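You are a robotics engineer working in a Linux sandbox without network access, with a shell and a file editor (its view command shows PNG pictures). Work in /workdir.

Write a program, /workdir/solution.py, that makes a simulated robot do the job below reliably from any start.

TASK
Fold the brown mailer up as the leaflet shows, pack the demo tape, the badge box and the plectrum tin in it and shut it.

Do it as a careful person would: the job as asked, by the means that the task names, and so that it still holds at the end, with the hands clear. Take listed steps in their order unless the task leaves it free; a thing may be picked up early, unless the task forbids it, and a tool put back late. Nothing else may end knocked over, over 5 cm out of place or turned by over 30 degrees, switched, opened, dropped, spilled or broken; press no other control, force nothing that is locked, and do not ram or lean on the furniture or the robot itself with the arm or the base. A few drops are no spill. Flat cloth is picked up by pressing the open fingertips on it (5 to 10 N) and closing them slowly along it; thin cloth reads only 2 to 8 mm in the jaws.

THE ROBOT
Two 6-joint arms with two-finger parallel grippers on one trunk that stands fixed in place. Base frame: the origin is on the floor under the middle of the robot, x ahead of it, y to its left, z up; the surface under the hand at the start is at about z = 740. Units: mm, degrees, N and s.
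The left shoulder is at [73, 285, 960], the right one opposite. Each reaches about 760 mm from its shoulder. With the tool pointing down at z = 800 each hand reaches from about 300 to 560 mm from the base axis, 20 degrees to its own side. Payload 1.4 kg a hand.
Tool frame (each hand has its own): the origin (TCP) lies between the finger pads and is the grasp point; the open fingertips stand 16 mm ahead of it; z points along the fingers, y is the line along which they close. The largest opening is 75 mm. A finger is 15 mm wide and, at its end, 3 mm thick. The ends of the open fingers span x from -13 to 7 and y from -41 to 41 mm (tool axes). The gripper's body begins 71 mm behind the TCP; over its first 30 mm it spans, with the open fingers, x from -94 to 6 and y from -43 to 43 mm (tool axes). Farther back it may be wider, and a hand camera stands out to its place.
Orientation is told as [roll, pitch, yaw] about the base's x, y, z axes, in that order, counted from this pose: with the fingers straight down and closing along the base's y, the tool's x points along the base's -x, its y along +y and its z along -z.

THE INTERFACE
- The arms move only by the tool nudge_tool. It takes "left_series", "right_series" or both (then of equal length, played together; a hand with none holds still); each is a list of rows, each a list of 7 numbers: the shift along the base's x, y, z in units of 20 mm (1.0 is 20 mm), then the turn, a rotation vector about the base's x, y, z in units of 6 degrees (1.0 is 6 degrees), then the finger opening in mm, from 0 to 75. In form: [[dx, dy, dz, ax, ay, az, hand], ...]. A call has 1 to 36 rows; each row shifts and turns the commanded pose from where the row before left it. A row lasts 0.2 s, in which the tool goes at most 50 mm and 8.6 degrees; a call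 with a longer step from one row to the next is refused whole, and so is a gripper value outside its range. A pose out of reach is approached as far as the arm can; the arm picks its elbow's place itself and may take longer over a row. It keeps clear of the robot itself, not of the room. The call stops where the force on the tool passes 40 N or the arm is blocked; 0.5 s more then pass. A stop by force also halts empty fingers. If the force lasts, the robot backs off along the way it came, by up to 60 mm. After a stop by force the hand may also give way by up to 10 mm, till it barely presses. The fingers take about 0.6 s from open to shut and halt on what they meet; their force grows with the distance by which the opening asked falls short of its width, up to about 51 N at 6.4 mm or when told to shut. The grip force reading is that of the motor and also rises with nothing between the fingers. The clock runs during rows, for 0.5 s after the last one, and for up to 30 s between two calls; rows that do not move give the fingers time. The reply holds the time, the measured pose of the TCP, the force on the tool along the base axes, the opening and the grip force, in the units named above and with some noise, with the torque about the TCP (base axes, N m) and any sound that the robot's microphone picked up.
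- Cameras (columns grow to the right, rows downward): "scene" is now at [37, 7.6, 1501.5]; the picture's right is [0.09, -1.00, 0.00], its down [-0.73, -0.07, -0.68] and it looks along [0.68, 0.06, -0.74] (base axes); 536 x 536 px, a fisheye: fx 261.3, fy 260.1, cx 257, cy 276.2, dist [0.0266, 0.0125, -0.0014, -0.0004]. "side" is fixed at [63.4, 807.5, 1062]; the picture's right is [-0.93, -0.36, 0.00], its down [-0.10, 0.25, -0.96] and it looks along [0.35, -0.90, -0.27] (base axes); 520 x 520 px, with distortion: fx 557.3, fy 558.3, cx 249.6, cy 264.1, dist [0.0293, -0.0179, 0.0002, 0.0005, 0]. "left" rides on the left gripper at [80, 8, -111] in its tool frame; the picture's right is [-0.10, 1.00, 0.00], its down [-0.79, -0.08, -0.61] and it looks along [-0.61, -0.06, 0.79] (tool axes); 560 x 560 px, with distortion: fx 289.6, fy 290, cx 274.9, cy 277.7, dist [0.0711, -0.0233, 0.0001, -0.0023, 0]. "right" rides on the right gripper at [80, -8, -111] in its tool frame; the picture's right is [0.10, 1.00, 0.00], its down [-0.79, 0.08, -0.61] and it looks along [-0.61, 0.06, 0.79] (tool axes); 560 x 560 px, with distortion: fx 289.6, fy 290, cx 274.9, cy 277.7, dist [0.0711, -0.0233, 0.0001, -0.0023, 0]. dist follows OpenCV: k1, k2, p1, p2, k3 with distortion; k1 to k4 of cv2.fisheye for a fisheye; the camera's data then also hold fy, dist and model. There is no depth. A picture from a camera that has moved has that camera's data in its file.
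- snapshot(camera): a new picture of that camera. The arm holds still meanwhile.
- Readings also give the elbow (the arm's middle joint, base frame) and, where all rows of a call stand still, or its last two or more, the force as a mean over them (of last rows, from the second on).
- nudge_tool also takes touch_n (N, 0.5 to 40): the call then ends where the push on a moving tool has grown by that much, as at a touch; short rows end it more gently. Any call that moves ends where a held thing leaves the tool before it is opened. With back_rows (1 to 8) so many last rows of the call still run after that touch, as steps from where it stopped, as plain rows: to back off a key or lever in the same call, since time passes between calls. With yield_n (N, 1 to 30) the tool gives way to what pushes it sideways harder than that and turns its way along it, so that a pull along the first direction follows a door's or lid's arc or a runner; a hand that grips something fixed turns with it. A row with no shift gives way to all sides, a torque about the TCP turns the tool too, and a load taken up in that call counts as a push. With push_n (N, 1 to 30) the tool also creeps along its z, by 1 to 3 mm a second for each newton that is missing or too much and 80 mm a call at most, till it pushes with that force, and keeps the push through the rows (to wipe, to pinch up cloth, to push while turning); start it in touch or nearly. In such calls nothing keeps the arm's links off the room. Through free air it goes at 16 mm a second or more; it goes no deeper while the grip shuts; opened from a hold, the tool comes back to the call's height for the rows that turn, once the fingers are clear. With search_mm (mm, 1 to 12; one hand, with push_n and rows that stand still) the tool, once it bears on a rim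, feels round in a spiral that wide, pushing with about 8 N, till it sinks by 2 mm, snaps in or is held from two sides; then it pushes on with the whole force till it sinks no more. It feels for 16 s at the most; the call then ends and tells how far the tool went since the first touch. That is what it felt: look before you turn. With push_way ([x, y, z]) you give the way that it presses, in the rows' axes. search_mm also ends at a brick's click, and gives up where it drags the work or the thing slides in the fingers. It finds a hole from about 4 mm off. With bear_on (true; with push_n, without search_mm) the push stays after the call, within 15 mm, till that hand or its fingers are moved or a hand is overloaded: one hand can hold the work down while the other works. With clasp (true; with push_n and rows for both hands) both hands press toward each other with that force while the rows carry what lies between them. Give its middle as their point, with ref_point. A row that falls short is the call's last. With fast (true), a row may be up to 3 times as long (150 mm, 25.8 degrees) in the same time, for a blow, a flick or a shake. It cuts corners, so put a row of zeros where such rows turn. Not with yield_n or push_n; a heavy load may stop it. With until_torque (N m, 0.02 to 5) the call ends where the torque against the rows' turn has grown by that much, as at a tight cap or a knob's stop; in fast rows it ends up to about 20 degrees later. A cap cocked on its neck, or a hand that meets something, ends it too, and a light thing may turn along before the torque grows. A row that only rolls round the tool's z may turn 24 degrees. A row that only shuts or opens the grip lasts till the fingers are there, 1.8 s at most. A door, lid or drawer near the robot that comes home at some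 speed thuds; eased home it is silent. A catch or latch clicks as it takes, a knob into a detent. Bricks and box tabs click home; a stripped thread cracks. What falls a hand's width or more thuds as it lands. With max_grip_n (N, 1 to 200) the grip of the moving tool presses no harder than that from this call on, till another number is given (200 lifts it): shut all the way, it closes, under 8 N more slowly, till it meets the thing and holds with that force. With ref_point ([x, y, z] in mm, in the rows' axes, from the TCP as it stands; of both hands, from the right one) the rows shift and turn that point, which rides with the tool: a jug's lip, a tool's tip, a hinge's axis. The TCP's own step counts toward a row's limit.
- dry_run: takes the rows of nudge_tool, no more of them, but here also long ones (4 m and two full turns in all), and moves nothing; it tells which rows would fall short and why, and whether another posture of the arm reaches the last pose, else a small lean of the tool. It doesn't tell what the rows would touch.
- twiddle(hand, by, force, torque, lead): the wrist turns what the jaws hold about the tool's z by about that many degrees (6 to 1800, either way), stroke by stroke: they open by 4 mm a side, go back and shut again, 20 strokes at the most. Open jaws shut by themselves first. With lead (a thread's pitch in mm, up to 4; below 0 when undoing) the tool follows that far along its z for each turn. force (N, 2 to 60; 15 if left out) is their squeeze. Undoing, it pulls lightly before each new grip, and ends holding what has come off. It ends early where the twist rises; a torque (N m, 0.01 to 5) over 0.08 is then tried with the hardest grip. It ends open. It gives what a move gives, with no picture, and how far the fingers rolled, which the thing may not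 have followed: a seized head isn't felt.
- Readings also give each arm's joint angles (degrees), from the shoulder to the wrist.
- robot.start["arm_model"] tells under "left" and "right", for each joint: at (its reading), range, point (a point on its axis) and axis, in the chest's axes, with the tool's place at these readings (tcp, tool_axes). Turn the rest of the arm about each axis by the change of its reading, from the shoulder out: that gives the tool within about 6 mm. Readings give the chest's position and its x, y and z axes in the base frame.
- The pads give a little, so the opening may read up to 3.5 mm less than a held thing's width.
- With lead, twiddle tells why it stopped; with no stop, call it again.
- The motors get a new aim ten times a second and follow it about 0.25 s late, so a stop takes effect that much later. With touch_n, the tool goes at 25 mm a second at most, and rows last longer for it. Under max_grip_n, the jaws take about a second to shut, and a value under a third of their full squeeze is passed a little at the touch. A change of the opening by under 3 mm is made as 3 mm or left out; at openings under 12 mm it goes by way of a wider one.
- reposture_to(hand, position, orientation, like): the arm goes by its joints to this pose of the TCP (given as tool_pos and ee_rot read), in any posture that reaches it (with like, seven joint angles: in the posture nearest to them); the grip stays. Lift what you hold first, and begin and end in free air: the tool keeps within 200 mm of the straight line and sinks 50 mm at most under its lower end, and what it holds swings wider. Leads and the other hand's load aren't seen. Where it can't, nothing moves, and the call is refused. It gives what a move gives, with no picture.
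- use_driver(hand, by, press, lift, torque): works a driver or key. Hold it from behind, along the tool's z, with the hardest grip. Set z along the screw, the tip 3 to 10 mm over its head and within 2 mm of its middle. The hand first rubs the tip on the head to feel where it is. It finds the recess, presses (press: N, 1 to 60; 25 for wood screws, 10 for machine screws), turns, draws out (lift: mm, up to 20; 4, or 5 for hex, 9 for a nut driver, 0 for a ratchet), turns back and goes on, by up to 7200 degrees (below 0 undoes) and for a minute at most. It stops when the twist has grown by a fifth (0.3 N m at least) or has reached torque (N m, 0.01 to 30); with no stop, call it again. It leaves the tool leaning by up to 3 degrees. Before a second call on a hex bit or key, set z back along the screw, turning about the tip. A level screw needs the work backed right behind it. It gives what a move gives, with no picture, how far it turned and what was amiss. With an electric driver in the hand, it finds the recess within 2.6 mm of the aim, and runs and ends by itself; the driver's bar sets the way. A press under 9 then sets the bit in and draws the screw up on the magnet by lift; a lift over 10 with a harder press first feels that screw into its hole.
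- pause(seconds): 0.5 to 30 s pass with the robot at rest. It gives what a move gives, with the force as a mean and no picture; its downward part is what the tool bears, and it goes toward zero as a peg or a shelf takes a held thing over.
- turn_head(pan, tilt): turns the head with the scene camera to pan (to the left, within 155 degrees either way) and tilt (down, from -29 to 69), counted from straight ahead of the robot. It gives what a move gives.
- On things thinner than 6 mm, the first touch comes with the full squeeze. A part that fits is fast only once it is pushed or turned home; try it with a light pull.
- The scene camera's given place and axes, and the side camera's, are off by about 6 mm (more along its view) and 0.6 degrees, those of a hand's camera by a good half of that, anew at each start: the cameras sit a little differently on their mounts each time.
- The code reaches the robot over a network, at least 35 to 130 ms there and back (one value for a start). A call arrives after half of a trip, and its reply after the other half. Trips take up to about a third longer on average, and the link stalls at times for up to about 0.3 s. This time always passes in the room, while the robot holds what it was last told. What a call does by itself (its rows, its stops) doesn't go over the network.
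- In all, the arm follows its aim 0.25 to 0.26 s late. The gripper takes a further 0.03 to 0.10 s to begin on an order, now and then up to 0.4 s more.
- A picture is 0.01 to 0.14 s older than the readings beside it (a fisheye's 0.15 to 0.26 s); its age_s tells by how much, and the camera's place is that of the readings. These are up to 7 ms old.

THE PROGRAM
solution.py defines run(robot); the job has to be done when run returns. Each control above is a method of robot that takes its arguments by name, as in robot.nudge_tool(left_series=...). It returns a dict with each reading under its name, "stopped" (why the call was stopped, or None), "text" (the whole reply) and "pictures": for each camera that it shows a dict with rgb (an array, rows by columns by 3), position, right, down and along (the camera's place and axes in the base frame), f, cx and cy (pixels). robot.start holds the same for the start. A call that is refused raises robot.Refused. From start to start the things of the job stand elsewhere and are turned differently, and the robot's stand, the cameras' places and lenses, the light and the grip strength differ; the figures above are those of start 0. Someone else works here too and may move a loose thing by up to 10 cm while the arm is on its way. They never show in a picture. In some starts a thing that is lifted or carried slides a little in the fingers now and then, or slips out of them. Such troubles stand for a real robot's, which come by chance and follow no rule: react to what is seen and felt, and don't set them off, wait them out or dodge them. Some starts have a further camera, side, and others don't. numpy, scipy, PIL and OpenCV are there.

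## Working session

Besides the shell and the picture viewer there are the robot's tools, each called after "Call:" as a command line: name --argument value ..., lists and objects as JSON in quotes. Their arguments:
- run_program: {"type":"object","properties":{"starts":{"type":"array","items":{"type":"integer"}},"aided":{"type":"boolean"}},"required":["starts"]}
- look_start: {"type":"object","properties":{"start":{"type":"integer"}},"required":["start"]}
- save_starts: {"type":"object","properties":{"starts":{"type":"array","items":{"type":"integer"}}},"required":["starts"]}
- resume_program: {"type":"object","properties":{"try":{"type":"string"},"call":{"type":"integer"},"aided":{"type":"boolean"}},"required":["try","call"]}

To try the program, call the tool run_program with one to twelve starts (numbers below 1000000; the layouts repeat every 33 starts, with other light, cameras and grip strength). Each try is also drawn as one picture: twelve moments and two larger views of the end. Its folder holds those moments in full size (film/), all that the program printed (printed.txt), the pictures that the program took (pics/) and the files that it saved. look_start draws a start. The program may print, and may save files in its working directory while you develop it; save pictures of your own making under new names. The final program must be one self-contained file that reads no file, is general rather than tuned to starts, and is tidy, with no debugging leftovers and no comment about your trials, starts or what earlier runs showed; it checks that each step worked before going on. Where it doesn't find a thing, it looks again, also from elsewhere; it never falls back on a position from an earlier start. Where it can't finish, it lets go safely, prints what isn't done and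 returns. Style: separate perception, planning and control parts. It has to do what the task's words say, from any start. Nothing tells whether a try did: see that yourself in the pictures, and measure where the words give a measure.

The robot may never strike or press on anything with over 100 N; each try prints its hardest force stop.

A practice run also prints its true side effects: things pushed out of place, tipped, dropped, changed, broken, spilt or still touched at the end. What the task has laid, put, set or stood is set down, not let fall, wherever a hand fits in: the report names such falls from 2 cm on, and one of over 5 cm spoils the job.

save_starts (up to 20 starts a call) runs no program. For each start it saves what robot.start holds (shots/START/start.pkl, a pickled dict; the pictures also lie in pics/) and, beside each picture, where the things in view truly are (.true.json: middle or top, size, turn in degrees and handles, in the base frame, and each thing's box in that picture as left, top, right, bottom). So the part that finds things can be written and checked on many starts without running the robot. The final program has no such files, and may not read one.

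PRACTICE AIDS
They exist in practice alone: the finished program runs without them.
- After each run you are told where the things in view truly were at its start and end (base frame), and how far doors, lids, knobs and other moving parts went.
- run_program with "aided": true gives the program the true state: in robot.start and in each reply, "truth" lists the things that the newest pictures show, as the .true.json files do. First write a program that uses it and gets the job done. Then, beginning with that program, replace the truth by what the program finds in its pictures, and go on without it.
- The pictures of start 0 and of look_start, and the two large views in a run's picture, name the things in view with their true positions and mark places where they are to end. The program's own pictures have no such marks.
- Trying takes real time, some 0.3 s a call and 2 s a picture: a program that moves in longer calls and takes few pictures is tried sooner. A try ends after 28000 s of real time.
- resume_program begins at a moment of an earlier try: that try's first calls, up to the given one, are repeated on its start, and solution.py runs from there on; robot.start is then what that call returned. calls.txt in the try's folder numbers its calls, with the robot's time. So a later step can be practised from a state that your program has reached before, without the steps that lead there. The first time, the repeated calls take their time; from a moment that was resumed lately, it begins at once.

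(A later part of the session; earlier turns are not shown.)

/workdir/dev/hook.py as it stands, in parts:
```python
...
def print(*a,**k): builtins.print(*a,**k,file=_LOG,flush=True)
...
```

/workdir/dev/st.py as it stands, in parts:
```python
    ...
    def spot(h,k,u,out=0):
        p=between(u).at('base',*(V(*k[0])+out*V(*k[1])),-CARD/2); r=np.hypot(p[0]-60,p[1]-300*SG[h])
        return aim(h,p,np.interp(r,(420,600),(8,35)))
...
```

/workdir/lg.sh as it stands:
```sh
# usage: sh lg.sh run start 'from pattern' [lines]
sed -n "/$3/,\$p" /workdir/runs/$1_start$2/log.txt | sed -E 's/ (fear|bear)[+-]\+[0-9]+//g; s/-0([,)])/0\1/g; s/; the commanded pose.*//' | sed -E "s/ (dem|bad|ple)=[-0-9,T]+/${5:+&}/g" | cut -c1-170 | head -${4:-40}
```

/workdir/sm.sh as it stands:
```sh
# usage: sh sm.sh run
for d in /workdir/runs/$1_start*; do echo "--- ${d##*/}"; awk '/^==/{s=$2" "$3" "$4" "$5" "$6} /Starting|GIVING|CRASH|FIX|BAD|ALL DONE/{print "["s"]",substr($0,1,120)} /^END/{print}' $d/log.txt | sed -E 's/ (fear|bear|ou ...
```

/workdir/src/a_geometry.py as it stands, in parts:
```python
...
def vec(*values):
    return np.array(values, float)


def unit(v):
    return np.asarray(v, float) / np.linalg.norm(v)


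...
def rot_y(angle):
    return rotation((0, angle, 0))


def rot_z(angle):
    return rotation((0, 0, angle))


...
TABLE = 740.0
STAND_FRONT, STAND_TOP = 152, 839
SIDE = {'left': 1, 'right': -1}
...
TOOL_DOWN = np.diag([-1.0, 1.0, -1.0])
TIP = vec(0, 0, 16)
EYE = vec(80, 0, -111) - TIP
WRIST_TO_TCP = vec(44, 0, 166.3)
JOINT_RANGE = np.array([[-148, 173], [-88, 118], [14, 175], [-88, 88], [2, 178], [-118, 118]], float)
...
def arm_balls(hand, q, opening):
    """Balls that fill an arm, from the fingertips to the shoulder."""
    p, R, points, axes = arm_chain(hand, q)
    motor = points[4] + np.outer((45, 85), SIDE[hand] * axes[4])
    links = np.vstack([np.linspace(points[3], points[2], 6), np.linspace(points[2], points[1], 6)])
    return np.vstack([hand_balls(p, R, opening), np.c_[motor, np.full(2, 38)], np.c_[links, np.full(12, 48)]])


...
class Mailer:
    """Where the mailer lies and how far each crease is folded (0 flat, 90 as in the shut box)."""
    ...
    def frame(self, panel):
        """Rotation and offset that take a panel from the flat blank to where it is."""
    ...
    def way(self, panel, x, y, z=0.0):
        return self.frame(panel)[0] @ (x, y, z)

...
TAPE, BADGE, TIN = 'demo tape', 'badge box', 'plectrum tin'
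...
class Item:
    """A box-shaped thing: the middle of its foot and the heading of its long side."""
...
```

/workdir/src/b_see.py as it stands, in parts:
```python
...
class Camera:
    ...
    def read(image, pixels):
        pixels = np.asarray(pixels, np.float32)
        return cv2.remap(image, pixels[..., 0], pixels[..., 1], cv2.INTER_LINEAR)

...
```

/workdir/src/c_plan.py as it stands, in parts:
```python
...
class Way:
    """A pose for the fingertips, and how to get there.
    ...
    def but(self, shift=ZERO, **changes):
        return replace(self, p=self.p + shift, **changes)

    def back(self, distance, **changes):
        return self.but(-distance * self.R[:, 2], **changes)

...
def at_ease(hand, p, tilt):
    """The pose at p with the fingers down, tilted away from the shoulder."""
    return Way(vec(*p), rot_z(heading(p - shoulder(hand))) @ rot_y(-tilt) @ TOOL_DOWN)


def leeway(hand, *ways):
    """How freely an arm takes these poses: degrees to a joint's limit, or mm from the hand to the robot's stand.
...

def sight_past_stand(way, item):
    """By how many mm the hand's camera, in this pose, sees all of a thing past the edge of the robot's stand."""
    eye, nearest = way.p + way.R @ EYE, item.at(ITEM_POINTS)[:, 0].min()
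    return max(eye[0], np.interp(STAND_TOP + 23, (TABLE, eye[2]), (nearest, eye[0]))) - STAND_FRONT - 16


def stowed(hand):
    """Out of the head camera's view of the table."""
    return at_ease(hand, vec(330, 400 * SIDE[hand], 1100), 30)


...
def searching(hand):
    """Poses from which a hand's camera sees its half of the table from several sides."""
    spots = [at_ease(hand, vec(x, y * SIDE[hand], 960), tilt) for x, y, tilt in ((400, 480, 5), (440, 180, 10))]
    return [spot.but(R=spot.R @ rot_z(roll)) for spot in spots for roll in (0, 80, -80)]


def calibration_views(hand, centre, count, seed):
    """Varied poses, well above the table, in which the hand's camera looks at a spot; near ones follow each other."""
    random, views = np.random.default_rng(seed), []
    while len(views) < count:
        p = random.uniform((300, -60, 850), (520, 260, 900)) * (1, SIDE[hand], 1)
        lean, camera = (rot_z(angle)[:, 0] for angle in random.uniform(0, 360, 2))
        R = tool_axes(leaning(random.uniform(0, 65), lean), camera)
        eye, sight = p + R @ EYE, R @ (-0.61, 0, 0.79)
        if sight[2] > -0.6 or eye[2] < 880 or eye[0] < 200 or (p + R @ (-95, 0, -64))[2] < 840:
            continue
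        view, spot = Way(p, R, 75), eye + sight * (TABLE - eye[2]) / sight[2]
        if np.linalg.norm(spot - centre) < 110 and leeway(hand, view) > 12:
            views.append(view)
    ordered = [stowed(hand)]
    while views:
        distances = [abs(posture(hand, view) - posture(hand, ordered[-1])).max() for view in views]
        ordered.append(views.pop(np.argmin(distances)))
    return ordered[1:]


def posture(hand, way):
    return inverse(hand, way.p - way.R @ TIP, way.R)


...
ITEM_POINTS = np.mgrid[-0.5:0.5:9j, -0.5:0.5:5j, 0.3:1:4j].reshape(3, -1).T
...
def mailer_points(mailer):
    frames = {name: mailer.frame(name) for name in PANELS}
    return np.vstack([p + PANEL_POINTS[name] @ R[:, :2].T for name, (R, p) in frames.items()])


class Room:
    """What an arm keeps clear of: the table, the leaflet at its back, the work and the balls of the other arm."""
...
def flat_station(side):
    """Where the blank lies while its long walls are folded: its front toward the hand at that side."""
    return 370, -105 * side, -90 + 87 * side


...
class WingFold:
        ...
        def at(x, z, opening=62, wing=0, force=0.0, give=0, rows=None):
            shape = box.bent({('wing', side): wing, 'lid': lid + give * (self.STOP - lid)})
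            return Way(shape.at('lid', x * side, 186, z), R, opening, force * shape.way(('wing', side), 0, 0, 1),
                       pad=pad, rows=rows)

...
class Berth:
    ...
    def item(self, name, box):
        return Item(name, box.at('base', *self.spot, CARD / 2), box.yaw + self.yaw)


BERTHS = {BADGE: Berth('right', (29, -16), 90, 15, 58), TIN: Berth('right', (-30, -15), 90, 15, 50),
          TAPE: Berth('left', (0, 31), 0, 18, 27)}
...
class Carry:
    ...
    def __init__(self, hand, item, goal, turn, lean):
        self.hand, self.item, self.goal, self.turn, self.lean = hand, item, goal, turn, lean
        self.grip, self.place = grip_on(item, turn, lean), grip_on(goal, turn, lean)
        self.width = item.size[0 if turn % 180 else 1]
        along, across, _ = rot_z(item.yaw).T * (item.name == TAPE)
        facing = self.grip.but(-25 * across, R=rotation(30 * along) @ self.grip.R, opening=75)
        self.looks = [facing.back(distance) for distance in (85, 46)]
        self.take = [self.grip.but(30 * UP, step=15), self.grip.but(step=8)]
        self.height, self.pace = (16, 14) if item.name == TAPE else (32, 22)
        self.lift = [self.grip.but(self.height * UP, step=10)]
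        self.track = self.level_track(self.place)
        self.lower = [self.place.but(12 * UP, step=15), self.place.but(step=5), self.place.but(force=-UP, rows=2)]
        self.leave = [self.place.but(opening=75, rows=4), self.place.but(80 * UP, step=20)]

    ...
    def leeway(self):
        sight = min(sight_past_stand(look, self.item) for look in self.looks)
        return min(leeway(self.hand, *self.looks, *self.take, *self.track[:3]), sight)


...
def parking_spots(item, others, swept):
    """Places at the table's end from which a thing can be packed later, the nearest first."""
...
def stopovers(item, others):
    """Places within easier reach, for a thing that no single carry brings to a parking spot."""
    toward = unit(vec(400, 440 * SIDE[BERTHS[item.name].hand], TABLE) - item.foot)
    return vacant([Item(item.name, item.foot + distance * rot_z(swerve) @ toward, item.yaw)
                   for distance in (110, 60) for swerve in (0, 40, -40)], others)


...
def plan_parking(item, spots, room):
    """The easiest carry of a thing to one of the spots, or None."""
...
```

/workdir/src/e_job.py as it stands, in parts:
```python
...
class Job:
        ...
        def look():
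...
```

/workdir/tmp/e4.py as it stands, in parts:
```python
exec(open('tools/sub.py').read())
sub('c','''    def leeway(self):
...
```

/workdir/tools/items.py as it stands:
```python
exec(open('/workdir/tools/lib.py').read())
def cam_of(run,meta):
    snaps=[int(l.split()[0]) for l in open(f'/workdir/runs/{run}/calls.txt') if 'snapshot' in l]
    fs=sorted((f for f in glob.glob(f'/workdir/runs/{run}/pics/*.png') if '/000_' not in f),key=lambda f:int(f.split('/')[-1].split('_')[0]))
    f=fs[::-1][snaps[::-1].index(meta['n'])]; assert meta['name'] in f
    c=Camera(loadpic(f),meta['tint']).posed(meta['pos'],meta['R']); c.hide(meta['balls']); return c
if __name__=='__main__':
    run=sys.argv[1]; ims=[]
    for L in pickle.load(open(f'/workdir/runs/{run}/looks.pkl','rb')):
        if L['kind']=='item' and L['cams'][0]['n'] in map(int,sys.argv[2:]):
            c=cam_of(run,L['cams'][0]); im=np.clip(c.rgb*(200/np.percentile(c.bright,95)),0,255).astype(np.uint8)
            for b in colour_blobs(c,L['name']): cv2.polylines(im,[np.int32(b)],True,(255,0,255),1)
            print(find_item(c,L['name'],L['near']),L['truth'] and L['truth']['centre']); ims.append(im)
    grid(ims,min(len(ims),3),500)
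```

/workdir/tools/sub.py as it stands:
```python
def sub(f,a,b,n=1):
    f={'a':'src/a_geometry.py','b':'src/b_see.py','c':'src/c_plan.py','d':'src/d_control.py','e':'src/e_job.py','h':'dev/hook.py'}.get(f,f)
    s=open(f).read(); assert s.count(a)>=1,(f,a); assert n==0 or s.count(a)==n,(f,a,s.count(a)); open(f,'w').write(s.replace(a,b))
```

Call:
run_program --starts '[22,25,26,27,28,29,30,32]' --aided true

```text
start 22: the program ran to its end; ended at 909 s after 453 calls; force stops 0; side effects: none; picture: runs/097_start22/film.png
truly, at the start (base frame, mm): brown mailer middle [387.0, -36.0, 741.0], turned -126.0 degrees; demo tape middle [404.0, 284.0, 775.0], turned -107.0 degrees; brown mailer inside top [390.0, -39.0, 743.0], turned -126.0 degrees; badge box middle [303.0, -313.0, 749.0], turned -133.0 degrees; plectrum tin middle [455.0, -330.0, 748.0], turned 22.0 degrees; brown mailer right inner wall middle [265.0, -203.0, 741.0], turned to 0.0 degrees (shut 90.0, open 0.0); brown mailer right wall top middle [288.0, -171.0, 741.0], turned to 0.0 degrees (shut 90.0, open 0.0); brown mailer right back ear middle [394.0, -181.0, 741.0], turned to 0.0 degrees (shut 90.0, open 0.0); brown mailer right outer wall middle [311.0, -139.0, 741.0], turned to -0.0 degrees (shut 90.0, open 0.0); brown mailer right lid wing middle [472.0, -231.0, 741.0], turned to 0.0 degrees (shut 90.0, open 0.0); brown mailer right front ear middle [246.0, -73.0, 741.0], turned to -0.0 degrees (shut 90.0, open 0.0); brown mailer back wall middle [462.0, -91.0, 741.0], turned to -0.0 degrees (shut 90.0, open 0.0); brown mailer lid middle [536.0, -145.0, 741.0], turned to -0.0 degrees (shut 90.0, open 0.0); brown mailer front wall middle [312.0, 18.0, 741.0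], turned to -0.0 degrees (shut 90.0, open 0.0); brown mailer tuck flap middle [606.0, -197.0, 741.0], turned to -0.0 degrees (shut 90.0, open 0.0); brown mailer left back ear middle [527.0, 1.0, 741.0], turned to 0.0 degrees (shut 90.0, open 0.0)
truly, at the end (base frame, mm): brown mailer middle [415.0, 0.0, 741.0], turned -90.0 degrees; demo tape middle [445.0, 0.0, 778.0], turned -89.0 degrees; brown mailer inside top [419.0, 0.0, 743.0], turned -90.0 degrees; badge box middle [397.0, -30.0, 752.0], turned 180.0 degrees; plectrum tin middle [399.0, 29.0, 751.0], turned 0.0 degrees; brown mailer right wall top middle [415.0, -88.0, 815.0], turned to 87.1 degrees (shut 90.0, open 0.0); brown mailer left wall top middle [414.0, 87.0, 814.0], turned to 93.0 degrees (shut 90.0, open 0.0)
truly, parts that move: brown mailer right inner wall turns from 90 (shut) to 0 (open) degrees: 0 at the start, 0 to 110.3 on the way, 92.3 at the end; brown mailer right wall top turns from 90 (shut) to 0 (open) degrees: 0 at the start, -0.4 to 99.4 on the way, 87.1 at the end; brown mailer right back ear turns from 90 (shut) to 0 (open) degrees: 0 at the start, -25.7 to 151.5 on the way, 89.5 at the end; brown mailer right outer wall turns from 90 (shut) to 0 (open) degrees: -0 at the start, -1.7 to 90.3 on the way, 89.6 at the end; brown mailer right lid wing turns from 90 (shut) to 0 (open) degrees: 0 at the start, -1 to 171.7 on the way, 98.1 at the end; brown mailer right front ear turns from 90 (shut) to 0 (open) degrees: -0 at the start, -73.3 to 152.3 on the way, 89.5 at the end; brown mailer back wall turns from 90 (shut) to 0 (open) degrees: -0 at the start, -0 to 147.4 on the way, 90.8 at the end; brown mailer lid turns from 90 (shut) to 0 (open) degrees: -0 at the start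, -92.6 to 89.4 on the way, 89.2 at the end

start 25: the program ran to its end; ended at 862 s after 454 calls; force stops 0; side effects: none; picture: runs/097_start25/film.png
truly, at the start (base frame, mm): brown mailer middle [440.0, 27.0, 741.0], turned -48.0 degrees; demo tape middle [471.0, 370.0, 775.0], turned -91.0 degrees; brown mailer inside top [443.0, 29.0, 743.0], turned -48.0 degrees; badge box middle [550.0, -248.0, 749.0], turned -151.0 degrees; plectrum tin middle [439.0, -346.0, 748.0], turned 109.0 degrees; brown mailer left front ear middle [297.0, 50.0, 741.0], turned to -0.0 degrees (shut 90.0, open 0.0); brown mailer left outer wall middle [355.0, 122.0, 741.0], turned to -0.0 degrees (shut 90.0, open 0.0); brown mailer left wall top middle [329.0, 152.0, 741.0], turned to 0.0 degrees (shut 90.0, open 0.0); brown mailer left inner wall middle [303.0, 181.0, 741.0], turned to 0.0 degrees (shut 90.0, open 0.0); brown mailer front wall middle [371.0, -35.0, 741.0], turned to 0.0 degrees (shut 90.0, open 0.0); brown mailer left back ear middle [434.0, 172.0, 741.0], turned to 0.0 degrees (shut 90.0, open 0.0); brown mailer back wall middle [510.0, 89.0, 741.0], turned to -0.0 degrees (shut 90.0, open 0.0); brown mailer left lid wing middle [507.0, 229.0, 741.0], turned to 0.0 degrees (shut 90.0, open 0.0); brown mailer right front ear middle [446.0, -118.0, 741.0], turned to -0.0 degrees (shut 90.0, open 0.0); brown mailer right outer wall middle [525.0, -69.0, 741.0], turned to -0.0 degrees (shut 90.0, open 0.0); brown mailer lid middle [578.0, 149.0, 741.0], turned to -0.0 degrees (shut 90.0, open 0.0)
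truly, at the end (base frame, mm): brown mailer middle [423.0, 2.0, 741.0], turned -89.0 degrees; demo tape middle [453.0, 0.0, 778.0], turned -89.0 degrees; brown mailer inside top [427.0, 2.0, 743.0], turned -89.0 degrees; badge box middle [410.0, -27.0, 752.0], turned 180.0 degrees; plectrum tin middle [411.0, 31.0, 751.0], turned -180.0 degrees; brown mailer right wall top middle [424.0, -86.0, 815.0], turned to 87.9 degrees (shut 90.0, open 0.0); brown mailer left wall top middle [422.0, 89.0, 815.0], turned to 88.9 degrees (shut 90.0, open 0.0)
truly, parts that move: brown mailer left front ear turns from 90 (shut) to 0 (open) degrees: -0 at the start, -72.8 to 152.2 on the way, 89.5 at the end; brown mailer left outer wall turns from 90 (shut) to 0 (open) degrees: -0 at the start, -0.6 to 90.3 on the way, 89.6 at the end; brown mailer left wall top turns from 90 (shut) to 0 (open) degrees: 0 at the start, -0.5 to 98.7 on the way, 88.9 at the end; brown mailer left inner wall turns from 90 (shut) to 0 (open) degrees: 0 at the start, -0.1 to 109.8 on the way, 90.5 at the end; brown mailer front wall turns from 90 (shut) to 0 (open) degrees: 0 at the start, 0 to 159.7 on the way, 89.3 at the end; brown mailer left back ear turns from 90 (shut) to 0 (open) degrees: 0 at the start, -24.7 to 150.7 on the way, 90 at the end; brown mailer back wall turns from 90 (shut) to 0 (open) degrees: -0 at the start, -0.1 to 147.1 on the way, 91 at the end; brown mailer left lid wing turns from 90 (shut) to 0 (open) degrees: 0 at the start, -1.7 to 155.7 on the way, 90.2 at the end

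start 26: the program ran to its end; ended at 258 s after 151 calls; force stops 0; side effects: none; picture: runs/097_start26/film.png
truly, at the start (base frame, mm): brown mailer middle [325.0, -2.0, 741.0], turned -42.0 degrees; demo tape middle [333.0, 431.0, 775.0], turned -89.0 degrees; brown mailer inside top [328.0, 1.0, 743.0], turned -42.0 degrees; badge box middle [252.0, -240.0, 749.0], turned 19.0 degrees; plectrum tin middle [536.0, -248.0, 748.0], turned -59.0 degrees; brown mailer left back ear middle [301.0, 141.0, 741.0], turned to 0.0 degrees (shut 90.0, open 0.0); brown mailer left outer wall middle [230.0, 83.0, 741.0], turned to -0.0 degrees (shut 90.0, open 0.0); brown mailer left lid wing middle [367.0, 206.0, 741.0], turned to 0.0 degrees (shut 90.0, open 0.0); brown mailer back wall middle [387.0, 68.0, 741.0], turned to -0.0 degrees (shut 90.0, open 0.0); brown mailer left wall top middle [200.0, 109.0, 741.0], turned to 0.0 degrees (shut 90.0, open 0.0); brown mailer right front ear middle [349.0, -145.0, 741.0], turned to -0.0 degrees (shut 90.0, open 0.0); brown mailer lid middle [447.0, 136.0, 741.0], turned to -0.0 degrees (shut 90.0, open 0.0); brown mailer left inner wall middle [170.0, 135.0, 741.0], turned to 0.0 degrees (shut 90.0, open 0.0); brown mailer front wall middle [264.0, -71.0, 741.0], turned to 0.0 degrees (shut 90.0, open 0.0); brown mailer left front ear middle [180.0, 4.0, 741.0], turned to -0.0 degrees (shut 90.0, open 0.0); brown mailer right outer wall middle [420.0, -86.0, 741.0], turned to -0.0 degrees (shut 90.0, open 0.0)
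truly, at the end (base frame, mm): brown mailer middle [325.0, -2.0, 741.0], turned -42.0 degrees; demo tape middle [345.0, 471.0, 775.0], turned -46.0 degrees; brown mailer inside top [328.0, 1.0, 743.0], turned -42.0 degrees; badge box middle [169.0, -187.0, 749.0], turned 27.0 degrees; plectrum tin middle [526.0, -468.0, 748.0], turned 0.0 degrees; brown mailer left lid wing middle [367.0, 206.0, 741.0], turned to 0.0 degrees (shut 90.0, open 0.0)
truly, parts that move: brown mailer left back ear turns from 90 (shut) to 0 (open) degrees: 0 at the start, 0 to 0 on the way, 0 at the end; brown mailer left outer wall turns from 90 (shut) to 0 (open) degrees: -0 at the start, -0 to -0 on the way, -0 at the end; brown mailer left lid wing turns from 90 (shut) to 0 (open) degrees: 0 at the start, 0 to 0 on the way, 0 at the end; brown mailer back wall turns from 90 (shut) to 0 (open) degrees: -0 at the start, -0 to -0 on the way, -0 at the end; brown mailer left wall top turns from 90 (shut) to 0 (open) degrees: 0 at the start, 0 to 0 on the way, 0 at the end; brown mailer right front ear turns from 90 (shut) to 0 (open) degrees: -0 at the start, -0 to -0 on the way, -0 at the end; brown mailer lid turns from 90 (shut) to 0 (open) degrees: -0 at the start, -0 to -0 on the way, -0 at the end; brown mailer left inner wall turns from 90 (shut) to 0 (open) degrees: 0 at the start, 0 to 0 on the way, 0 at the end

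start 27: the program ran to its end; ended at 880 s after 457 calls; force stops 0; side effects: none; picture: runs/097_start27/film.png
truly, at the start (base frame, mm): brown mailer middle [381.0, -120.0, 741.0], turned -113.0 degrees; demo tape middle [394.0, 293.0, 775.0], turned -104.0 degrees; brown mailer inside top [385.0, -122.0, 743.0], turned -113.0 degrees; badge box middle [386.0, -530.0, 749.0], turned 6.0 degrees; plectrum tin middle [445.0, -375.0, 748.0], turned 95.0 degrees; brown mailer left front ear middle [341.0, 19.0, 741.0], turned to -0.0 degrees (shut 90.0, open 0.0); brown mailer front wall middle [296.0, -84.0, 741.0], turned to -0.0 degrees (shut 90.0, open 0.0); brown mailer right inner wall middle [300.0, -310.0, 741.0], turned to 0.0 degrees (shut 90.0, open 0.0); brown mailer right wall top middle [315.0, -274.0, 741.0], turned to 0.0 degrees (shut 90.0, open 0.0); brown mailer right outer wall middle [331.0, -238.0, 741.0], turned to -0.0 degrees (shut 90.0, open 0.0); brown mailer left outer wall middle [431.0, -3.0, 741.0], turned to -0.0 degrees (shut 90.0, open 0.0); brown mailer left wall top middle [447.0, 33.0, 741.0], turned to 0.0 degrees (shut 90.0, open 0.0); brown mailer right front ear middle [252.0, -188.0, 741.0], turned to -0.0 degrees (shut 90.0, open 0.0); brown mailer right back ear middle [421.0, -260.0, 741.0], turned to 0.0 degrees (shut 90.0, open 0.0); brown mailer left inner wall middle [462.0, 69.0, 741.0], turned to 0.0 degrees (shut 90.0, open 0.0); brown mailer left back ear middle [509.0, -53.0, 741.0], turned to 0.0 degrees (shut 90.0, open 0.0)
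truly, at the end (base frame, mm): brown mailer middle [418.0, 5.0, 741.0], turned -89.0 degrees; demo tape middle [450.0, 6.0, 778.0], turned -89.0 degrees; brown mailer inside top [422.0, 5.0, 743.0], turned -89.0 degrees; badge box middle [402.0, -23.0, 752.0], turned 1.0 degrees; plectrum tin middle [403.0, 35.0, 751.0], turned -179.0 degrees; brown mailer right wall top middle [419.0, -83.0, 815.0], turned to 88.8 degrees (shut 90.0, open 0.0); brown mailer left wall top middle [417.0, 93.0, 814.0], turned to 93.5 degrees (shut 90.0, open 0.0)
truly, parts that move: brown mailer left front ear turns from 90 (shut) to 0 (open) degrees: -0 at the start, -74.2 to 152.9 on the way, 89.5 at the end; brown mailer front wall turns from 90 (shut) to 0 (open) degrees: -0 at the start, -0 to 160.1 on the way, 89.3 at the end; brown mailer right inner wall turns from 90 (shut) to 0 (open) degrees: 0 at the start, -0.3 to 107.1 on the way, 90.7 at the end; brown mailer right wall top turns from 90 (shut) to 0 (open) degrees: 0 at the start, -0.4 to 99.6 on the way, 88.8 at the end; brown mailer right outer wall turns from 90 (shut) to 0 (open) degrees: -0 at the start, -1.3 to 90.3 on the way, 89.6 at the end; brown mailer left outer wall turns from 90 (shut) to 0 (open) degrees: -0 at the start, -0.5 to 90.3 on the way, 89.6 at the end; brown mailer left wall top turns from 90 (shut) to 0 (open) degrees: 0 at the start, -0.5 to 99.3 on the way, 93.5 at the end; brown mailer right front ear turns from 90 (shut) to 0 (open) degrees: -0 at the start, -74.2 to 152.3 on the way, 89.5 at the end

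start 28: the program ran to its end; ended at 911 s after 471 calls; force stops 0; side effects: none; picture: runs/097_start28/film.png
truly, at the start (base frame, mm): brown mailer middle [275.0, -23.0, 741.0], turned -101.0 degrees; demo tape middle [333.0, 278.0, 775.0], turned -95.0 degrees; brown mailer inside top [278.0, -23.0, 743.0], turned -101.0 degrees; badge box middle [290.0, -343.0, 749.0], turned -31.0 degrees; plectrum tin middle [635.0, -273.0, 748.0], turned -30.0 degrees; brown mailer left outer wall middle [300.0, 102.0, 741.0], turned to -0.0 degrees (shut 90.0, open 0.0); brown mailer left wall top middle [308.0, 141.0, 741.0], turned to 0.0 degrees (shut 90.0, open 0.0); brown mailer left back ear middle [387.0, 70.0, 741.0], turned to 0.0 degrees (shut 90.0, open 0.0); brown mailer left inner wall middle [315.0, 180.0, 741.0], turned to 0.0 degrees (shut 90.0, open 0.0); brown mailer right inner wall middle [234.0, -225.0, 741.0], turned to 0.0 degrees (shut 90.0, open 0.0); brown mailer left front ear middle [207.0, 106.0, 741.0], turned to -0.0 degrees (shut 90.0, open 0.0); brown mailer right back ear middle [342.0, -151.0, 741.0], turned to 0.0 degrees (shut 90.0, open 0.0); brown mailer right wall top middle [241.0, -187.0, 741.0], turned to 0.0 degrees (shut 90.0, open 0.0); brown mailer right outer wall middle [249.0, -148.0, 741.0], turned to 0.0 degrees (shut 90.0, open 0.0); brown mailer back wall middle [366.0, -41.0, 741.0], turned to 0.0 degrees (shut 90.0, open 0.0); brown mailer right lid wing middle [434.0, -164.0, 741.0], turned to 0.0 degrees (shut 90.0, open 0.0)
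truly, at the end (base frame, mm): brown mailer middle [428.0, 2.0, 741.0], turned -90.0 degrees; demo tape middle [459.0, 2.0, 778.0], turned -90.0 degrees; brown mailer inside top [432.0, 2.0, 743.0], turned -90.0 degrees; badge box middle [413.0, -29.0, 752.0], turned 1.0 degrees; plectrum tin middle [415.0, 33.0, 751.0], turned -1.0 degrees; brown mailer right wall top middle [428.0, -86.0, 815.0], turned to 88.7 degrees (shut 90.0, open 0.0); brown mailer left wall top middle [428.0, 90.0, 815.0], turned to 90.0 degrees (shut 90.0, open 0.0)
truly, parts that move: brown mailer left outer wall turns from 90 (shut) to 0 (open) degrees: -0 at the start, -1.2 to 90.4 on the way, 89.6 at the end; brown mailer left wall top turns from 90 (shut) to 0 (open) degrees: 0 at the start, -0.4 to 99.1 on the way, 90 at the end; brown mailer left back ear turns from 90 (shut) to 0 (open) degrees: 0 at the start, -13.6 to 150.9 on the way, 89.5 at the end; brown mailer left inner wall turns from 90 (shut) to 0 (open) degrees: 0 at the start, -0.1 to 110.4 on the way, 89.4 at the end; brown mailer right inner wall turns from 90 (shut) to 0 (open) degrees: 0 at the start, -0.3 to 106.8 on the way, 90.7 at the end; brown mailer left front ear turns from 90 (shut) to 0 (open) degrees: -0 at the start, -68.7 to 152.6 on the way, 89.5 at the end; brown mailer right back ear turns from 90 (shut) to 0 (open) degrees: 0 at the start, -32.8 to 151.4 on the way, 89.5 at the end; brown mailer right wall top turns from 90 (shut) to 0 (open) degrees: 0 at the start, -0.5 to 99.3 on the way, 88.7 at the end

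start 29: the program ran to its end; ended at 872 s after 454 calls; force stops 0; side effects: none; picture: runs/097_start29/film.png
truly, at the start (base frame, mm): brown mailer middle [498.0, 76.0, 741.0], turned -29.0 degrees; demo tape middle [306.0, 341.0, 775.0], turned -87.0 degrees; brown mailer inside top [500.0, 79.0, 743.0], turned -29.0 degrees; badge box middle [437.0, -159.0, 749.0], turned 112.0 degrees; plectrum tin middle [558.0, -236.0, 748.0], turned -75.0 degrees; brown mailer left inner wall middle [317.0, 176.0, 741.0], turned to 0.0 degrees (shut 90.0, open 0.0); brown mailer left wall top middle [352.0, 157.0, 741.0], turned to 0.0 degrees (shut 90.0, open 0.0); brown mailer left back ear middle [444.0, 211.0, 741.0], turned to 0.0 degrees (shut 90.0, open 0.0); brown mailer left outer wall middle [387.0, 138.0, 741.0], turned to -0.0 degrees (shut 90.0, open 0.0); brown mailer left lid wing middle [494.0, 288.0, 741.0], turned to 0.0 degrees (shut 90.0, open 0.0); brown mailer left front ear middle [355.0, 50.0, 741.0], turned to -0.0 degrees (shut 90.0, open 0.0); brown mailer back wall middle [543.0, 157.0, 741.0], turned to -0.0 degrees (shut 90.0, open 0.0); brown mailer lid middle [588.0, 237.0, 741.0], turned to -0.0 degrees (shut 90.0, open 0.0); brown mailer front wall middle [453.0, -5.0, 741.0], turned to 0.0 degrees (shut 90.0, open 0.0); brown mailer tuck flap middle [630.0, 314.0, 741.0], turned to -0.0 degrees (shut 90.0, open 0.0); brown mailer right back ear middle [641.0, 101.0, 741.0], turned to 0.0 degrees (shut 90.0, open 0.0)
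truly, at the end (base frame, mm): brown mailer middle [417.0, 4.0, 741.0], turned -90.0 degrees; demo tape middle [447.0, 4.0, 778.0], turned -89.0 degrees; brown mailer inside top [421.0, 4.0, 743.0], turned -90.0 degrees; badge box middle [401.0, -28.0, 752.0], turned -180.0 degrees; plectrum tin middle [403.0, 31.0, 751.0], turned -179.0 degrees; brown mailer right wall top middle [417.0, -84.0, 815.0], turned to 88.4 degrees (shut 90.0, open 0.0); brown mailer left wall top middle [417.0, 91.0, 814.0], turned to 93.2 degrees (shut 90.0, open 0.0)
truly, parts that move: brown mailer left inner wall turns from 90 (shut) to 0 (open) degrees: 0 at the start, -0.1 to 110.9 on the way, 86.2 at the end; brown mailer left wall top turns from 90 (shut) to 0 (open) degrees: 0 at the start, -0.6 to 98.9 on the way, 93.2 at the end; brown mailer left back ear turns from 90 (shut) to 0 (open) degrees: 0 at the start, -29.3 to 152 on the way, 89.5 at the end; brown mailer left outer wall turns from 90 (shut) to 0 (open) degrees: -0 at the start, -2.6 to 90.3 on the way, 89.6 at the end; brown mailer left lid wing turns from 90 (shut) to 0 (open) degrees: 0 at the start, -1.9 to 168.2 on the way, 96.8 at the end; brown mailer left front ear turns from 90 (shut) to 0 (open) degrees: -0 at the start, -72.2 to 152.1 on the way, 89.5 at the end; brown mailer back wall turns from 90 (shut) to 0 (open) degrees: -0 at the start, -0 to 148.9 on the way, 91 at the end; brown mailer lid turns from 90 (shut) to 0 (open) degrees: -0 at the start, -94.2 to 89.3 on the way, 89 at the end

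start 30: the program ran to its end; ended at 896 s after 472 calls; force stops 0; side effects: none; picture: runs/097_start30/film.png
truly, at the start (base frame, mm): brown mailer middle [302.0, 21.0, 741.0], turned -56.0 degrees; demo tape middle [454.0, 337.0, 775.0], turned -40.0 degrees; brown mailer inside top [306.0, 23.0, 743.0], turned -56.0 degrees; badge box middle [261.0, -300.0, 749.0], turned 160.0 degrees; plectrum tin middle [359.0, -360.0, 748.0], turned 34.0 degrees; brown mailer left back ear middle [316.0, 166.0, 741.0], turned to 0.0 degrees (shut 90.0, open 0.0); brown mailer back wall middle [380.0, 73.0, 741.0], turned to -0.0 degrees (shut 90.0, open 0.0); brown mailer left outer wall middle [232.0, 127.0, 741.0], turned to -0.0 degrees (shut 90.0, open 0.0); brown mailer left wall top middle [210.0, 160.0, 741.0], turned to 0.0 degrees (shut 90.0, open 0.0); brown mailer left lid wing middle [396.0, 212.0, 741.0], turned to 0.0 degrees (shut 90.0, open 0.0); brown mailer lid middle [456.0, 123.0, 741.0], turned to -0.0 degrees (shut 90.0, open 0.0); brown mailer left inner wall middle [188.0, 193.0, 741.0], turned to 0.0 degrees (shut 90.0, open 0.0); brown mailer left front ear middle [164.0, 64.0, 741.0], turned to -0.0 degrees (shut 90.0, open 0.0); brown mailer right front ear middle [288.0, -124.0, 741.0], turned to -0.0 degrees (shut 90.0, open 0.0); brown mailer right inner wall middle [417.0, -151.0, 741.0], turned to 0.0 degrees (shut 90.0, open 0.0); brown mailer front wall middle [225.0, -30.0, 741.0], turned to 0.0 degrees (shut 90.0, open 0.0)
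truly, at the end (base frame, mm): brown mailer middle [413.0, -2.0, 741.0], turned -90.0 degrees; demo tape middle [440.0, -4.0, 778.0], turned -91.0 degrees; brown mailer inside top [417.0, -2.0, 743.0], turned -90.0 degrees; badge box middle [399.0, -32.0, 752.0], turned 180.0 degrees; plectrum tin middle [400.0, 26.0, 751.0], turned -1.0 degrees; brown mailer right wall top middle [413.0, -90.0, 815.0], turned to 89.2 degrees (shut 90.0, open 0.0); brown mailer left wall top middle [414.0, 85.0, 815.0], turned to 90.2 degrees (shut 90.0, open 0.0)
truly, parts that move: brown mailer left back ear turns from 90 (shut) to 0 (open) degrees: 0 at the start, -24.7 to 151.7 on the way, 89.5 at the end; brown mailer back wall turns from 90 (shut) to 0 (open) degrees: -0 at the start, -0.3 to 147.1 on the way, 90.8 at the end; brown mailer left outer wall turns from 90 (shut) to 0 (open) degrees: -0 at the start, -2.4 to 90.3 on the way, 89.6 at the end; brown mailer left wall top turns from 90 (shut) to 0 (open) degrees: 0 at the start, -0.4 to 99.2 on the way, 90.2 at the end; brown mailer left lid wing turns from 90 (shut) to 0 (open) degrees: 0 at the start, -1.6 to 161.1 on the way, 93.2 at the end; brown mailer lid turns from 90 (shut) to 0 (open) degrees: -0 at the start, -92.2 to 89.4 on the way, 89.2 at the end; brown mailer left inner wall turns from 90 (shut) to 0 (open) degrees: 0 at the start, -0.2 to 110 on the way, 89.2 at the end; brown mailer left front ear turns from 90 (shut) to 0 (open) degrees: -0 at the start, -74.1 to 152.7 on the way, 89.5 at the end

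start 32: the program ran to its end; ended at 992 s after 514 calls; force stops 0; side effects: none; picture: runs/097_start32/film.png
truly, at the start (base frame, mm): brown mailer middle [345.0, -134.0, 741.0], turned -171.0 degrees; demo tape middle [282.0, 204.0, 775.0], turned -56.0 degrees; brown mailer inside top [345.0, -138.0, 743.0], turned -171.0 degrees; badge box middle [186.0, -470.0, 749.0], turned 175.0 degrees; plectrum tin middle [405.0, -522.0, 748.0], turned -153.0 degrees; brown mailer front wall middle [329.0, -43.0, 741.0], turned to 0.0 degrees (shut 90.0, open 0.0); brown mailer right front ear middle [218.0, -62.0, 741.0], turned to -0.0 degrees (shut 90.0, open 0.0); brown mailer right outer wall middle [219.0, -155.0, 741.0], turned to -0.0 degrees (shut 90.0, open 0.0); brown mailer left front ear middle [441.0, -25.0, 741.0], turned to -0.0 degrees (shut 90.0, open 0.0); brown mailer right wall top middle [179.0, -162.0, 741.0], turned to 0.0 degrees (shut 90.0, open 0.0); brown mailer right inner wall middle [141.0, -168.0, 741.0], turned to 0.0 degrees (shut 90.0, open 0.0); brown mailer right lid wing middle [269.0, -333.0, 741.0], turned to 0.0 degrees (shut 90.0, open 0.0); brown mailer left outer wall middle [470.0, -113.0, 741.0], turned to -0.0 degrees (shut 90.0, open 0.0); brown mailer tuck flap middle [389.0, -403.0, 741.0], turned to -0.0 degrees (shut 90.0, open 0.0); brown mailer back wall middle [360.0, -226.0, 741.0], turned to -0.0 degrees (shut 90.0, open 0.0); brown mailer right back ear middle [248.0, -243.0, 741.0], turned to 0.0 degrees (shut 90.0, open 0.0)
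truly, at the end (base frame, mm): brown mailer middle [423.0, -6.0, 741.0], turned -90.0 degrees; demo tape middle [452.0, -4.0, 778.0], turned -90.0 degrees; brown mailer inside top [427.0, -6.0, 743.0], turned -90.0 degrees; badge box middle [410.0, -37.0, 752.0], turned -180.0 degrees; plectrum tin middle [410.0, 21.0, 751.0], turned 179.0 degrees; brown mailer right wall top middle [424.0, -94.0, 815.0], turned to 87.0 degrees (shut 90.0, open 0.0); brown mailer left wall top middle [423.0, 82.0, 814.0], turned to 93.1 degrees (shut 90.0, open 0.0)
truly, parts that move: brown mailer front wall turns from 90 (shut) to 0 (open) degrees: 0 at the start, -0.4 to 160.1 on the way, 89.3 at the end; brown mailer right front ear turns from 90 (shut) to 0 (open) degrees: -0 at the start, -74 to 152.8 on the way, 89.5 at the end; brown mailer right outer wall turns from 90 (shut) to 0 (open) degrees: -0 at the start, -0.2 to 90.3 on the way, 89.6 at the end; brown mailer left front ear turns from 90 (shut) to 0 (open) degrees: -0 at the start, -74 to 152 on the way, 89.5 at the end; brown mailer right wall top turns from 90 (shut) to 0 (open) degrees: 0 at the start, -0.4 to 99.3 on the way, 87 at the end; brown mailer right inner wall turns from 90 (shut) to 0 (open) degrees: 0 at the start, 0 to 110.2 on the way, 92.4 at the end; brown mailer right lid wing turns from 90 (shut) to 0 (open) degrees: 0 at the start, -1.3 to 171.3 on the way, 98.6 at the end; brown mailer left outer wall turns from 90 (shut) to 0 (open) degrees: -0 at the start, -0.6 to 90.3 on the way, 89.6 at the end
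```

```bash
cd /workdir && sh sm.sh 097 | head -70
```

```text
--- 097_start22
[148 fold the back wall] 157 GLANCE 124/235=0.53 0.2s d (9,1,-1) back-7 BAD 
[426 shut the lid sim] ALL DONE
END front=89 back=91 lid=89 flap=90 top+=87 inner+=92 wing+=98 top-=93 inner-=86 wing-=98 @=415,0,-90 dem=445,0,778,-89 bad=397,-30,752,180 ple=399,29,751,0 sim 909 real 1414
--- 097_start25
[427 shut the lid sim] ALL DONE
END front=89 back=91 lid=89 flap=91 top+=88 inner+=92 wing+=99 top-=89 inner-=90 wing-=90 @=423,2,-89 dem=453,0,778,-89 bad=410,-27,752,180 ple=411,31,751,-180 sim 862 real 1387
--- 097_start26
[59 make room for it] Starting over: the badge box is not where it was.
[59 make room for it] Starting over: the badge box is not to be seen.
[59 make room for it] GIVING UP make room for it the badge box is not to be seen
END @=325,-2,-42 dem=345,471,775,-46 bad=169,-187,749,27 ple=526,-468,748,0 sim 257 real 331
--- 097_start27
[291 pack the badge box] Starting over: stopped in row 6 (right hand): the held thing left the tool
[430 shut the lid sim] ALL DONE
END front=89 back=91 lid=89 flap=91 top+=89 inner+=91 wing+=99 top-=94 inner-=86 wing-=99 @=418,5,-89 dem=450,6,778,-89 bad=402,-23,752,1 ple=403,35,751,-179 sim 880 real 1406
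--- 097_start28
[444 shut the lid sim] ALL DONE
END front=89 back=91 lid=89 flap=90 top+=89 inner+=91 wing+=99 top-=90 inner-=89 wing-=89 @=428,2,-90 dem=459,2,778,-90 bad=413,-29,752,1 ple=415,33,751,-1 sim 911 real 1446
--- 097_start29
[424 shut the lid sim] ALL DONE
END front=89 back=91 lid=89 flap=91 top+=88 inner+=91 wing+=96 top-=93 inner-=86 wing-=97 @=417,4,-90 dem=447,4,778,-89 bad=401,-28,752,-180 ple=403,31,751,-179 sim 872 real 1349
--- 097_start30
[159 fold the back wall] 168 GLANCE 130/250=0.52 0.2s d (8,1,1) back-7 BAD 
[445 shut the lid sim] ALL DONE
END front=90 back=91 lid=89 flap=90 top+=89 inner+=90 wing+=99 top-=90 inner-=89 wing-=93 @=413,-2,-90 dem=440,-4,778,-91 bad=399,-32,752,180 ple=400,26,751,-1 sim 896 real 1378
--- 097_start32
[487 shut the lid sim] ALL DONE
END front=89 back=91 lid=89 flap=91 top+=87 inner+=92 wing+=99 top-=93 inner-=86 wing-=98 @=423,-6,-90 dem=452,-4,778,-90 bad=410,-37,752,-180 ple=410,21,751,179 sim 992 real 1535
```

```bash
cd /workdir; sh lg.sh 097 26 'make room' 200 1 | grep -E '==|ITEM|Start|bad=' | cut -c1-140 | head -60
```

```text
== 59 make room for it sim 82 real 122 edge 194
61 ITEM badge box scene (-1,-2,-2) 
63 ITEM plectrum tin scene (2,-3,-2) 
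65 ITEM demo tape scene (-1,-2,1) 
67 ITEM demo tape left (1,3,0) 
69 ITEM demo tape left (1,2,0) 
78 ITEM demo tape scene (-1,-1,-2) 
80 ITEM plectrum tin right (-1,1,0) 
82 ITEM plectrum tin right (-1,1,0) 
91 ITEM plectrum tin scene (3,-6,1) 
93 ITEM badge box right (0,0,1) 
94 seen_after r(104,-227,51) F(0,0,1) e(-2,-2,1) r(-1,0,0) w75.0 bad=192,-202,749,27 
95 ITEM badge box right none bad=173,-189,749,27
96 seen_after r(106,-225,89) F(-1,0,-1) e(1,0,0) r(0,0,0) w75.0 bad=169,-187,749,27 
97 ITEM badge box right none 
Starting over: the badge box is not where it was.
99 ITEM badge box scene none 
101 ITEM badge box right none 
103 ITEM badge box right none 
105 ITEM badge box right none 
107 ITEM badge box right none 
109 ITEM badge box right none 
111 ITEM badge box right none 
113 ITEM badge box left none 
115 ITEM badge box left none 
117 ITEM badge box left none 
119 ITEM badge box left none 
121 ITEM badge box left none 
123 ITEM badge box left none 
Starting over: the badge box is not to be seen.
125 ITEM badge box scene none 
127 ITEM badge box right none 
129 ITEM badge box right none 
131 ITEM badge box right none 
133 ITEM badge box right none 
135 ITEM badge box right none 
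137 ITEM badge box right none 
139 ITEM badge box left none 
141 ITEM badge box left none 
143 ITEM badge box left none 
145 ITEM badge box left none 
147 ITEM badge box left none 
149 ITEM badge box left none 
END @=325,-2,-42 dem=345,471,775,-46 bad=169,-187,749,27 ple=526,-468,748,0 sim 257 real 331
```

```bash
cd /workdir && ls runs/097_start26/film; python3 tools/items.py 097_start26 93 95 101 107 109 111 | head; cp tmp/m.png tmp/m1.png; python3 - <<'EOF'
import cv2
a=cv2.imread('/workdir/runs/097_start26/film.png'); print(a.shape)
EOF
```

```text
00_0s.png
01_17s.png
02_43s.png
03_62s.png
04_82s.png
05_90s.png
06_114s.png
07_140s.png
08_159s.png
09_192s.png
10_231s.png
11_258s.png
Item(name='badge box', foot=array([ 259.31, -244.68,  740.  ]), yaw=np.float64(19.746798102757083)) [252.0, -240.0, 749.0]
None [173.0, -189.0, 749.0]
None [169.0, -187.0, 749.0]
None [169.0, -187.0, 749.0]
None [169.0, -187.0, 749.0]
None [169.0, -187.0, 749.0]
(1000, 1280, 3)
```

View /workdir/tmp/m1.png

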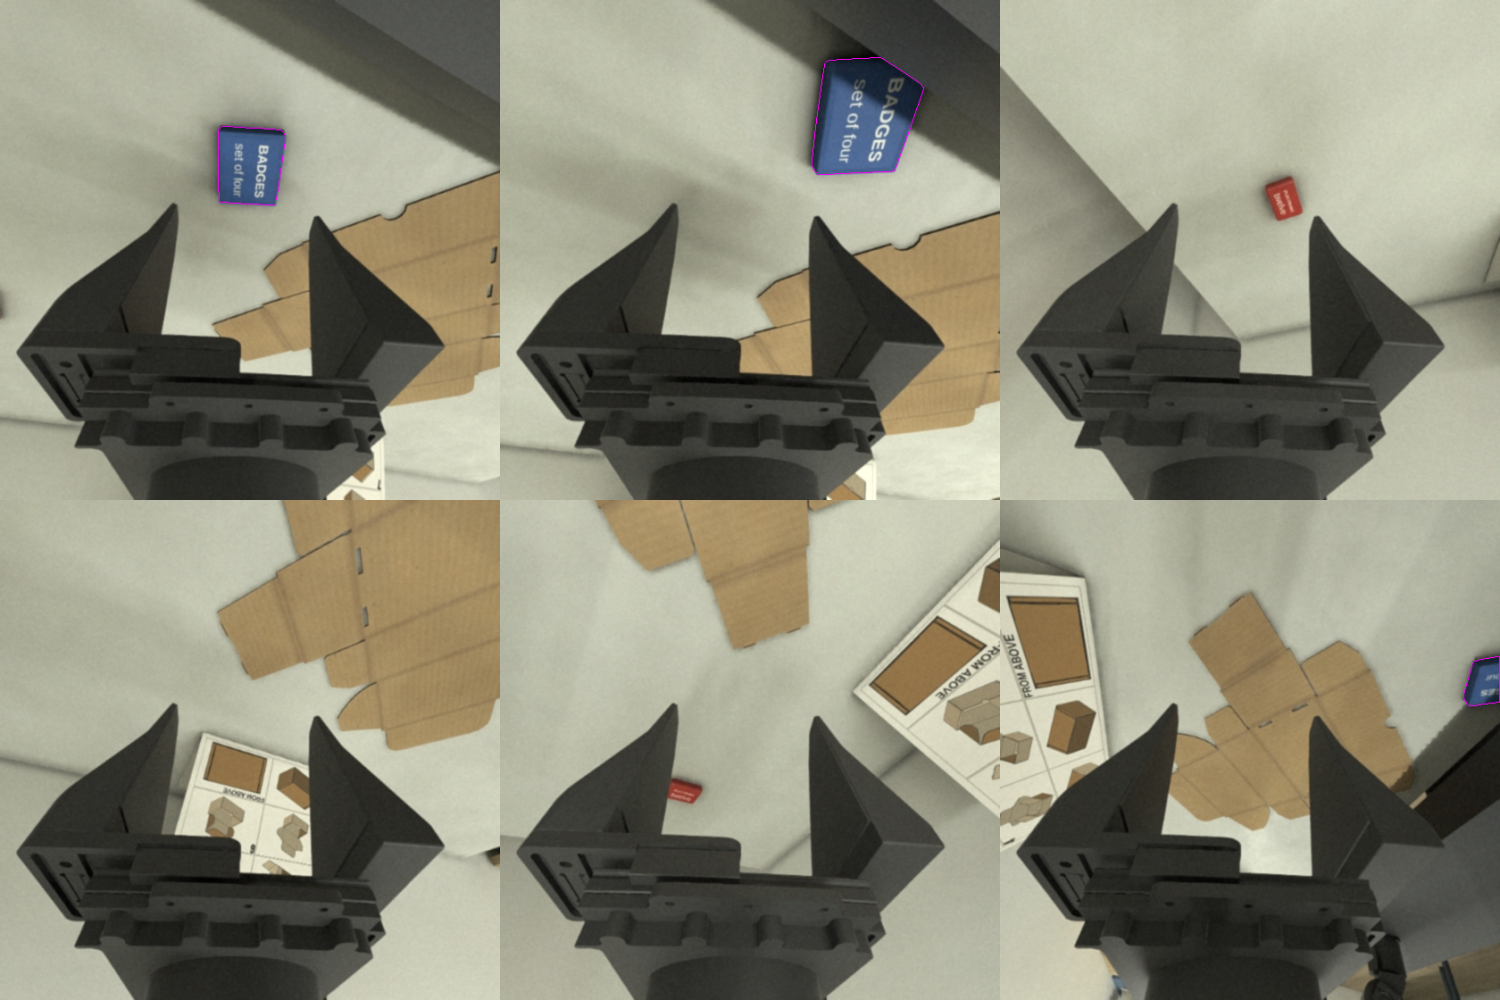

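```bash
cd /workdir && cat > tmp/e.py <<'EOF'
exec(open('tools/sub.py').read())
sub('c','''def sight_past_stand(way, item):
    """By how many mm the hand's camera, in this pose, sees all of a thing past the edge of the robot's stand."""
    eye, nearest = way.p + way.R @ EYE, item.at(ITEM_POINTS)[:, 0].min()
    return max(eye[0], np.interp(STAND_TOP + 23, (TABLE, eye[2]), (nearest, eye[0]))) - STAND_FRONT - 16
''','''def sight_of(item, way):
    """How well the hand's camera, in this pose, sees a thing: mm past the stand's edge, or degrees inside the frame."""
    eye, nearest = way.p + way.R @ EYE, item.at(ITEM_POINTS)[:, 0].min()
    past = np.interp(STAND_TOP + 23, (TABLE, eye[2]), (nearest, eye[0])) - STAND_FRONT - 16
    return min(past, 36 - math.degrees(math.acos(min(unit(item.foot - eye) @ way.R @ GAZE, 1))))


def in_sight(item, look):
    """A pose for looking at a thing, moved ahead where the robot's stand would hide it."""
    return max((look.but(vec(ahead, 0, 0)) for ahead in (0, 20, 40, 60)), key=lambda way: min(sight_of(item, way), 8))
''')
sub('a','''EYE = vec(80, 0, -111) - TIP
''','''EYE, GAZE = vec(80, 0, -111) - TIP, unit((-0.61, 0, 0.79))
''')
sub('c','R @ (-0.61, 0, 0.79)','R @ GAZE')
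sub('c','self.looks = [facing.back(distance) for distance in (85, 46)]','self.looks = [in_sight(item, facing.back(distance)) for distance in (85, 46)]')
sub('c','sight = min(sight_past_stand(look, self.item) for look in self.looks)','sight = min(sight_of(self.item, look) for look in self.looks)')
sub('c','''    """Poses from which a hand's camera sees its half of the table from several sides."""
    spots = [at_ease(hand, vec(x, y * SIDE[hand], 960), tilt) for x, y, tilt in ((400, 480, 5), (440, 180, 10))]
    return [spot.but(R=spot.R @ rot_z(roll)) for spot in spots for roll in (0, 80, -80)]
''','''    """Poses from which a hand's camera sees the strip that the stand hides, and then its half of the table."""
    strip = [Way(vec(255, y * SIDE[hand], 855), rot_y(28) @ TOOL_DOWN) for y in (170, 400)]
    spots = [at_ease(hand, vec(x, y * SIDE[hand], 960), tilt) for x, y, tilt in ((400, 480, 5), (440, 180, 10))]
    return strip + [spot.but(R=spot.R @ rot_z(roll)) for spot in spots for roll in (0, 80, -80)]
''')
EOF
python3 tmp/e.py; cat > tmp/t.py <<'EOF'
exec(open("/workdir/tools/mc.py").read().rsplit("if __name__",1)[0])
for w in searching('right')[:2]: print(posture('right',w),leeway('right',w),w.p+w.R@EYE,w.R@GAZE,[round(sight_of(Item(BADGE,vec(169,-y,TABLE),27),w)) for y in range(50,560,50)])
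room=Room([Mailer(325,-2,-42)],[],arm_balls('left',posture('left',stowed('left')),75)); swept=mailer_points(Mailer(*flat_station(1)))
for name in (BADGE,TAPE):
  s=SIDE[BERTHS[name].hand]
  for x in (155,170,190,220):
    out=[]
    for y in (190,300,420):
        for yaw in (0,27,45,70,100) if name==BADGE else (-110,-80,-50):
            it=Item(name,vec(x,s*y,TABLE),yaw); p=plan_parking(it,parking_spots(it,[],swept),room); q=p or plan_parking(it,stopovers(it,[]),room)
            out.append(f'{p.lean}' if p else f's{q.lean}' if q else 'X')
        out.append('|')
    print(name,x,*out)
EOF
python3 tmp/t.py
```

```text
[ 22.14  31.43 101.66  73.13  79.81  19.77] 14.663415310092248 [ 243.99 -170.   1004.69] [ 0.17  0.   -0.99] [2, 7, 10, 10, 6, 1, -5, -10, -15, -19, -22]
[-17.38  29.71 104.54  72.65  98.06 -15.45] 15.126592229830578 [ 243.99 -400.   1004.69] [ 0.17  0.   -0.99] [-20, -16, -12, -7, -2, 4, 9, 11, 9, 4, -2]
badge box 155 X X X X X | X X X X X | X X X X X |
badge box 170 -15 X X X X | -15 X X X X | -15 X X X X |
badge box 190 -15 -15 X -28 -28 | -15 -15 X -28 -28 | -15 -15 X -28 -28 |
badge box 220 -15 -15 -15 -15 -15 | -15 -15 -15 -15 -15 | -15 -15 -15 -15 -15 |
demo tape 155 X X X | X X X | X X X |
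demo tape 170 X X X | X X X | X X X |
demo tape 190 X X X | X X X | X X X |
demo tape 220 -28 X -28 | -28 X -28 | -28 X -28 |
```

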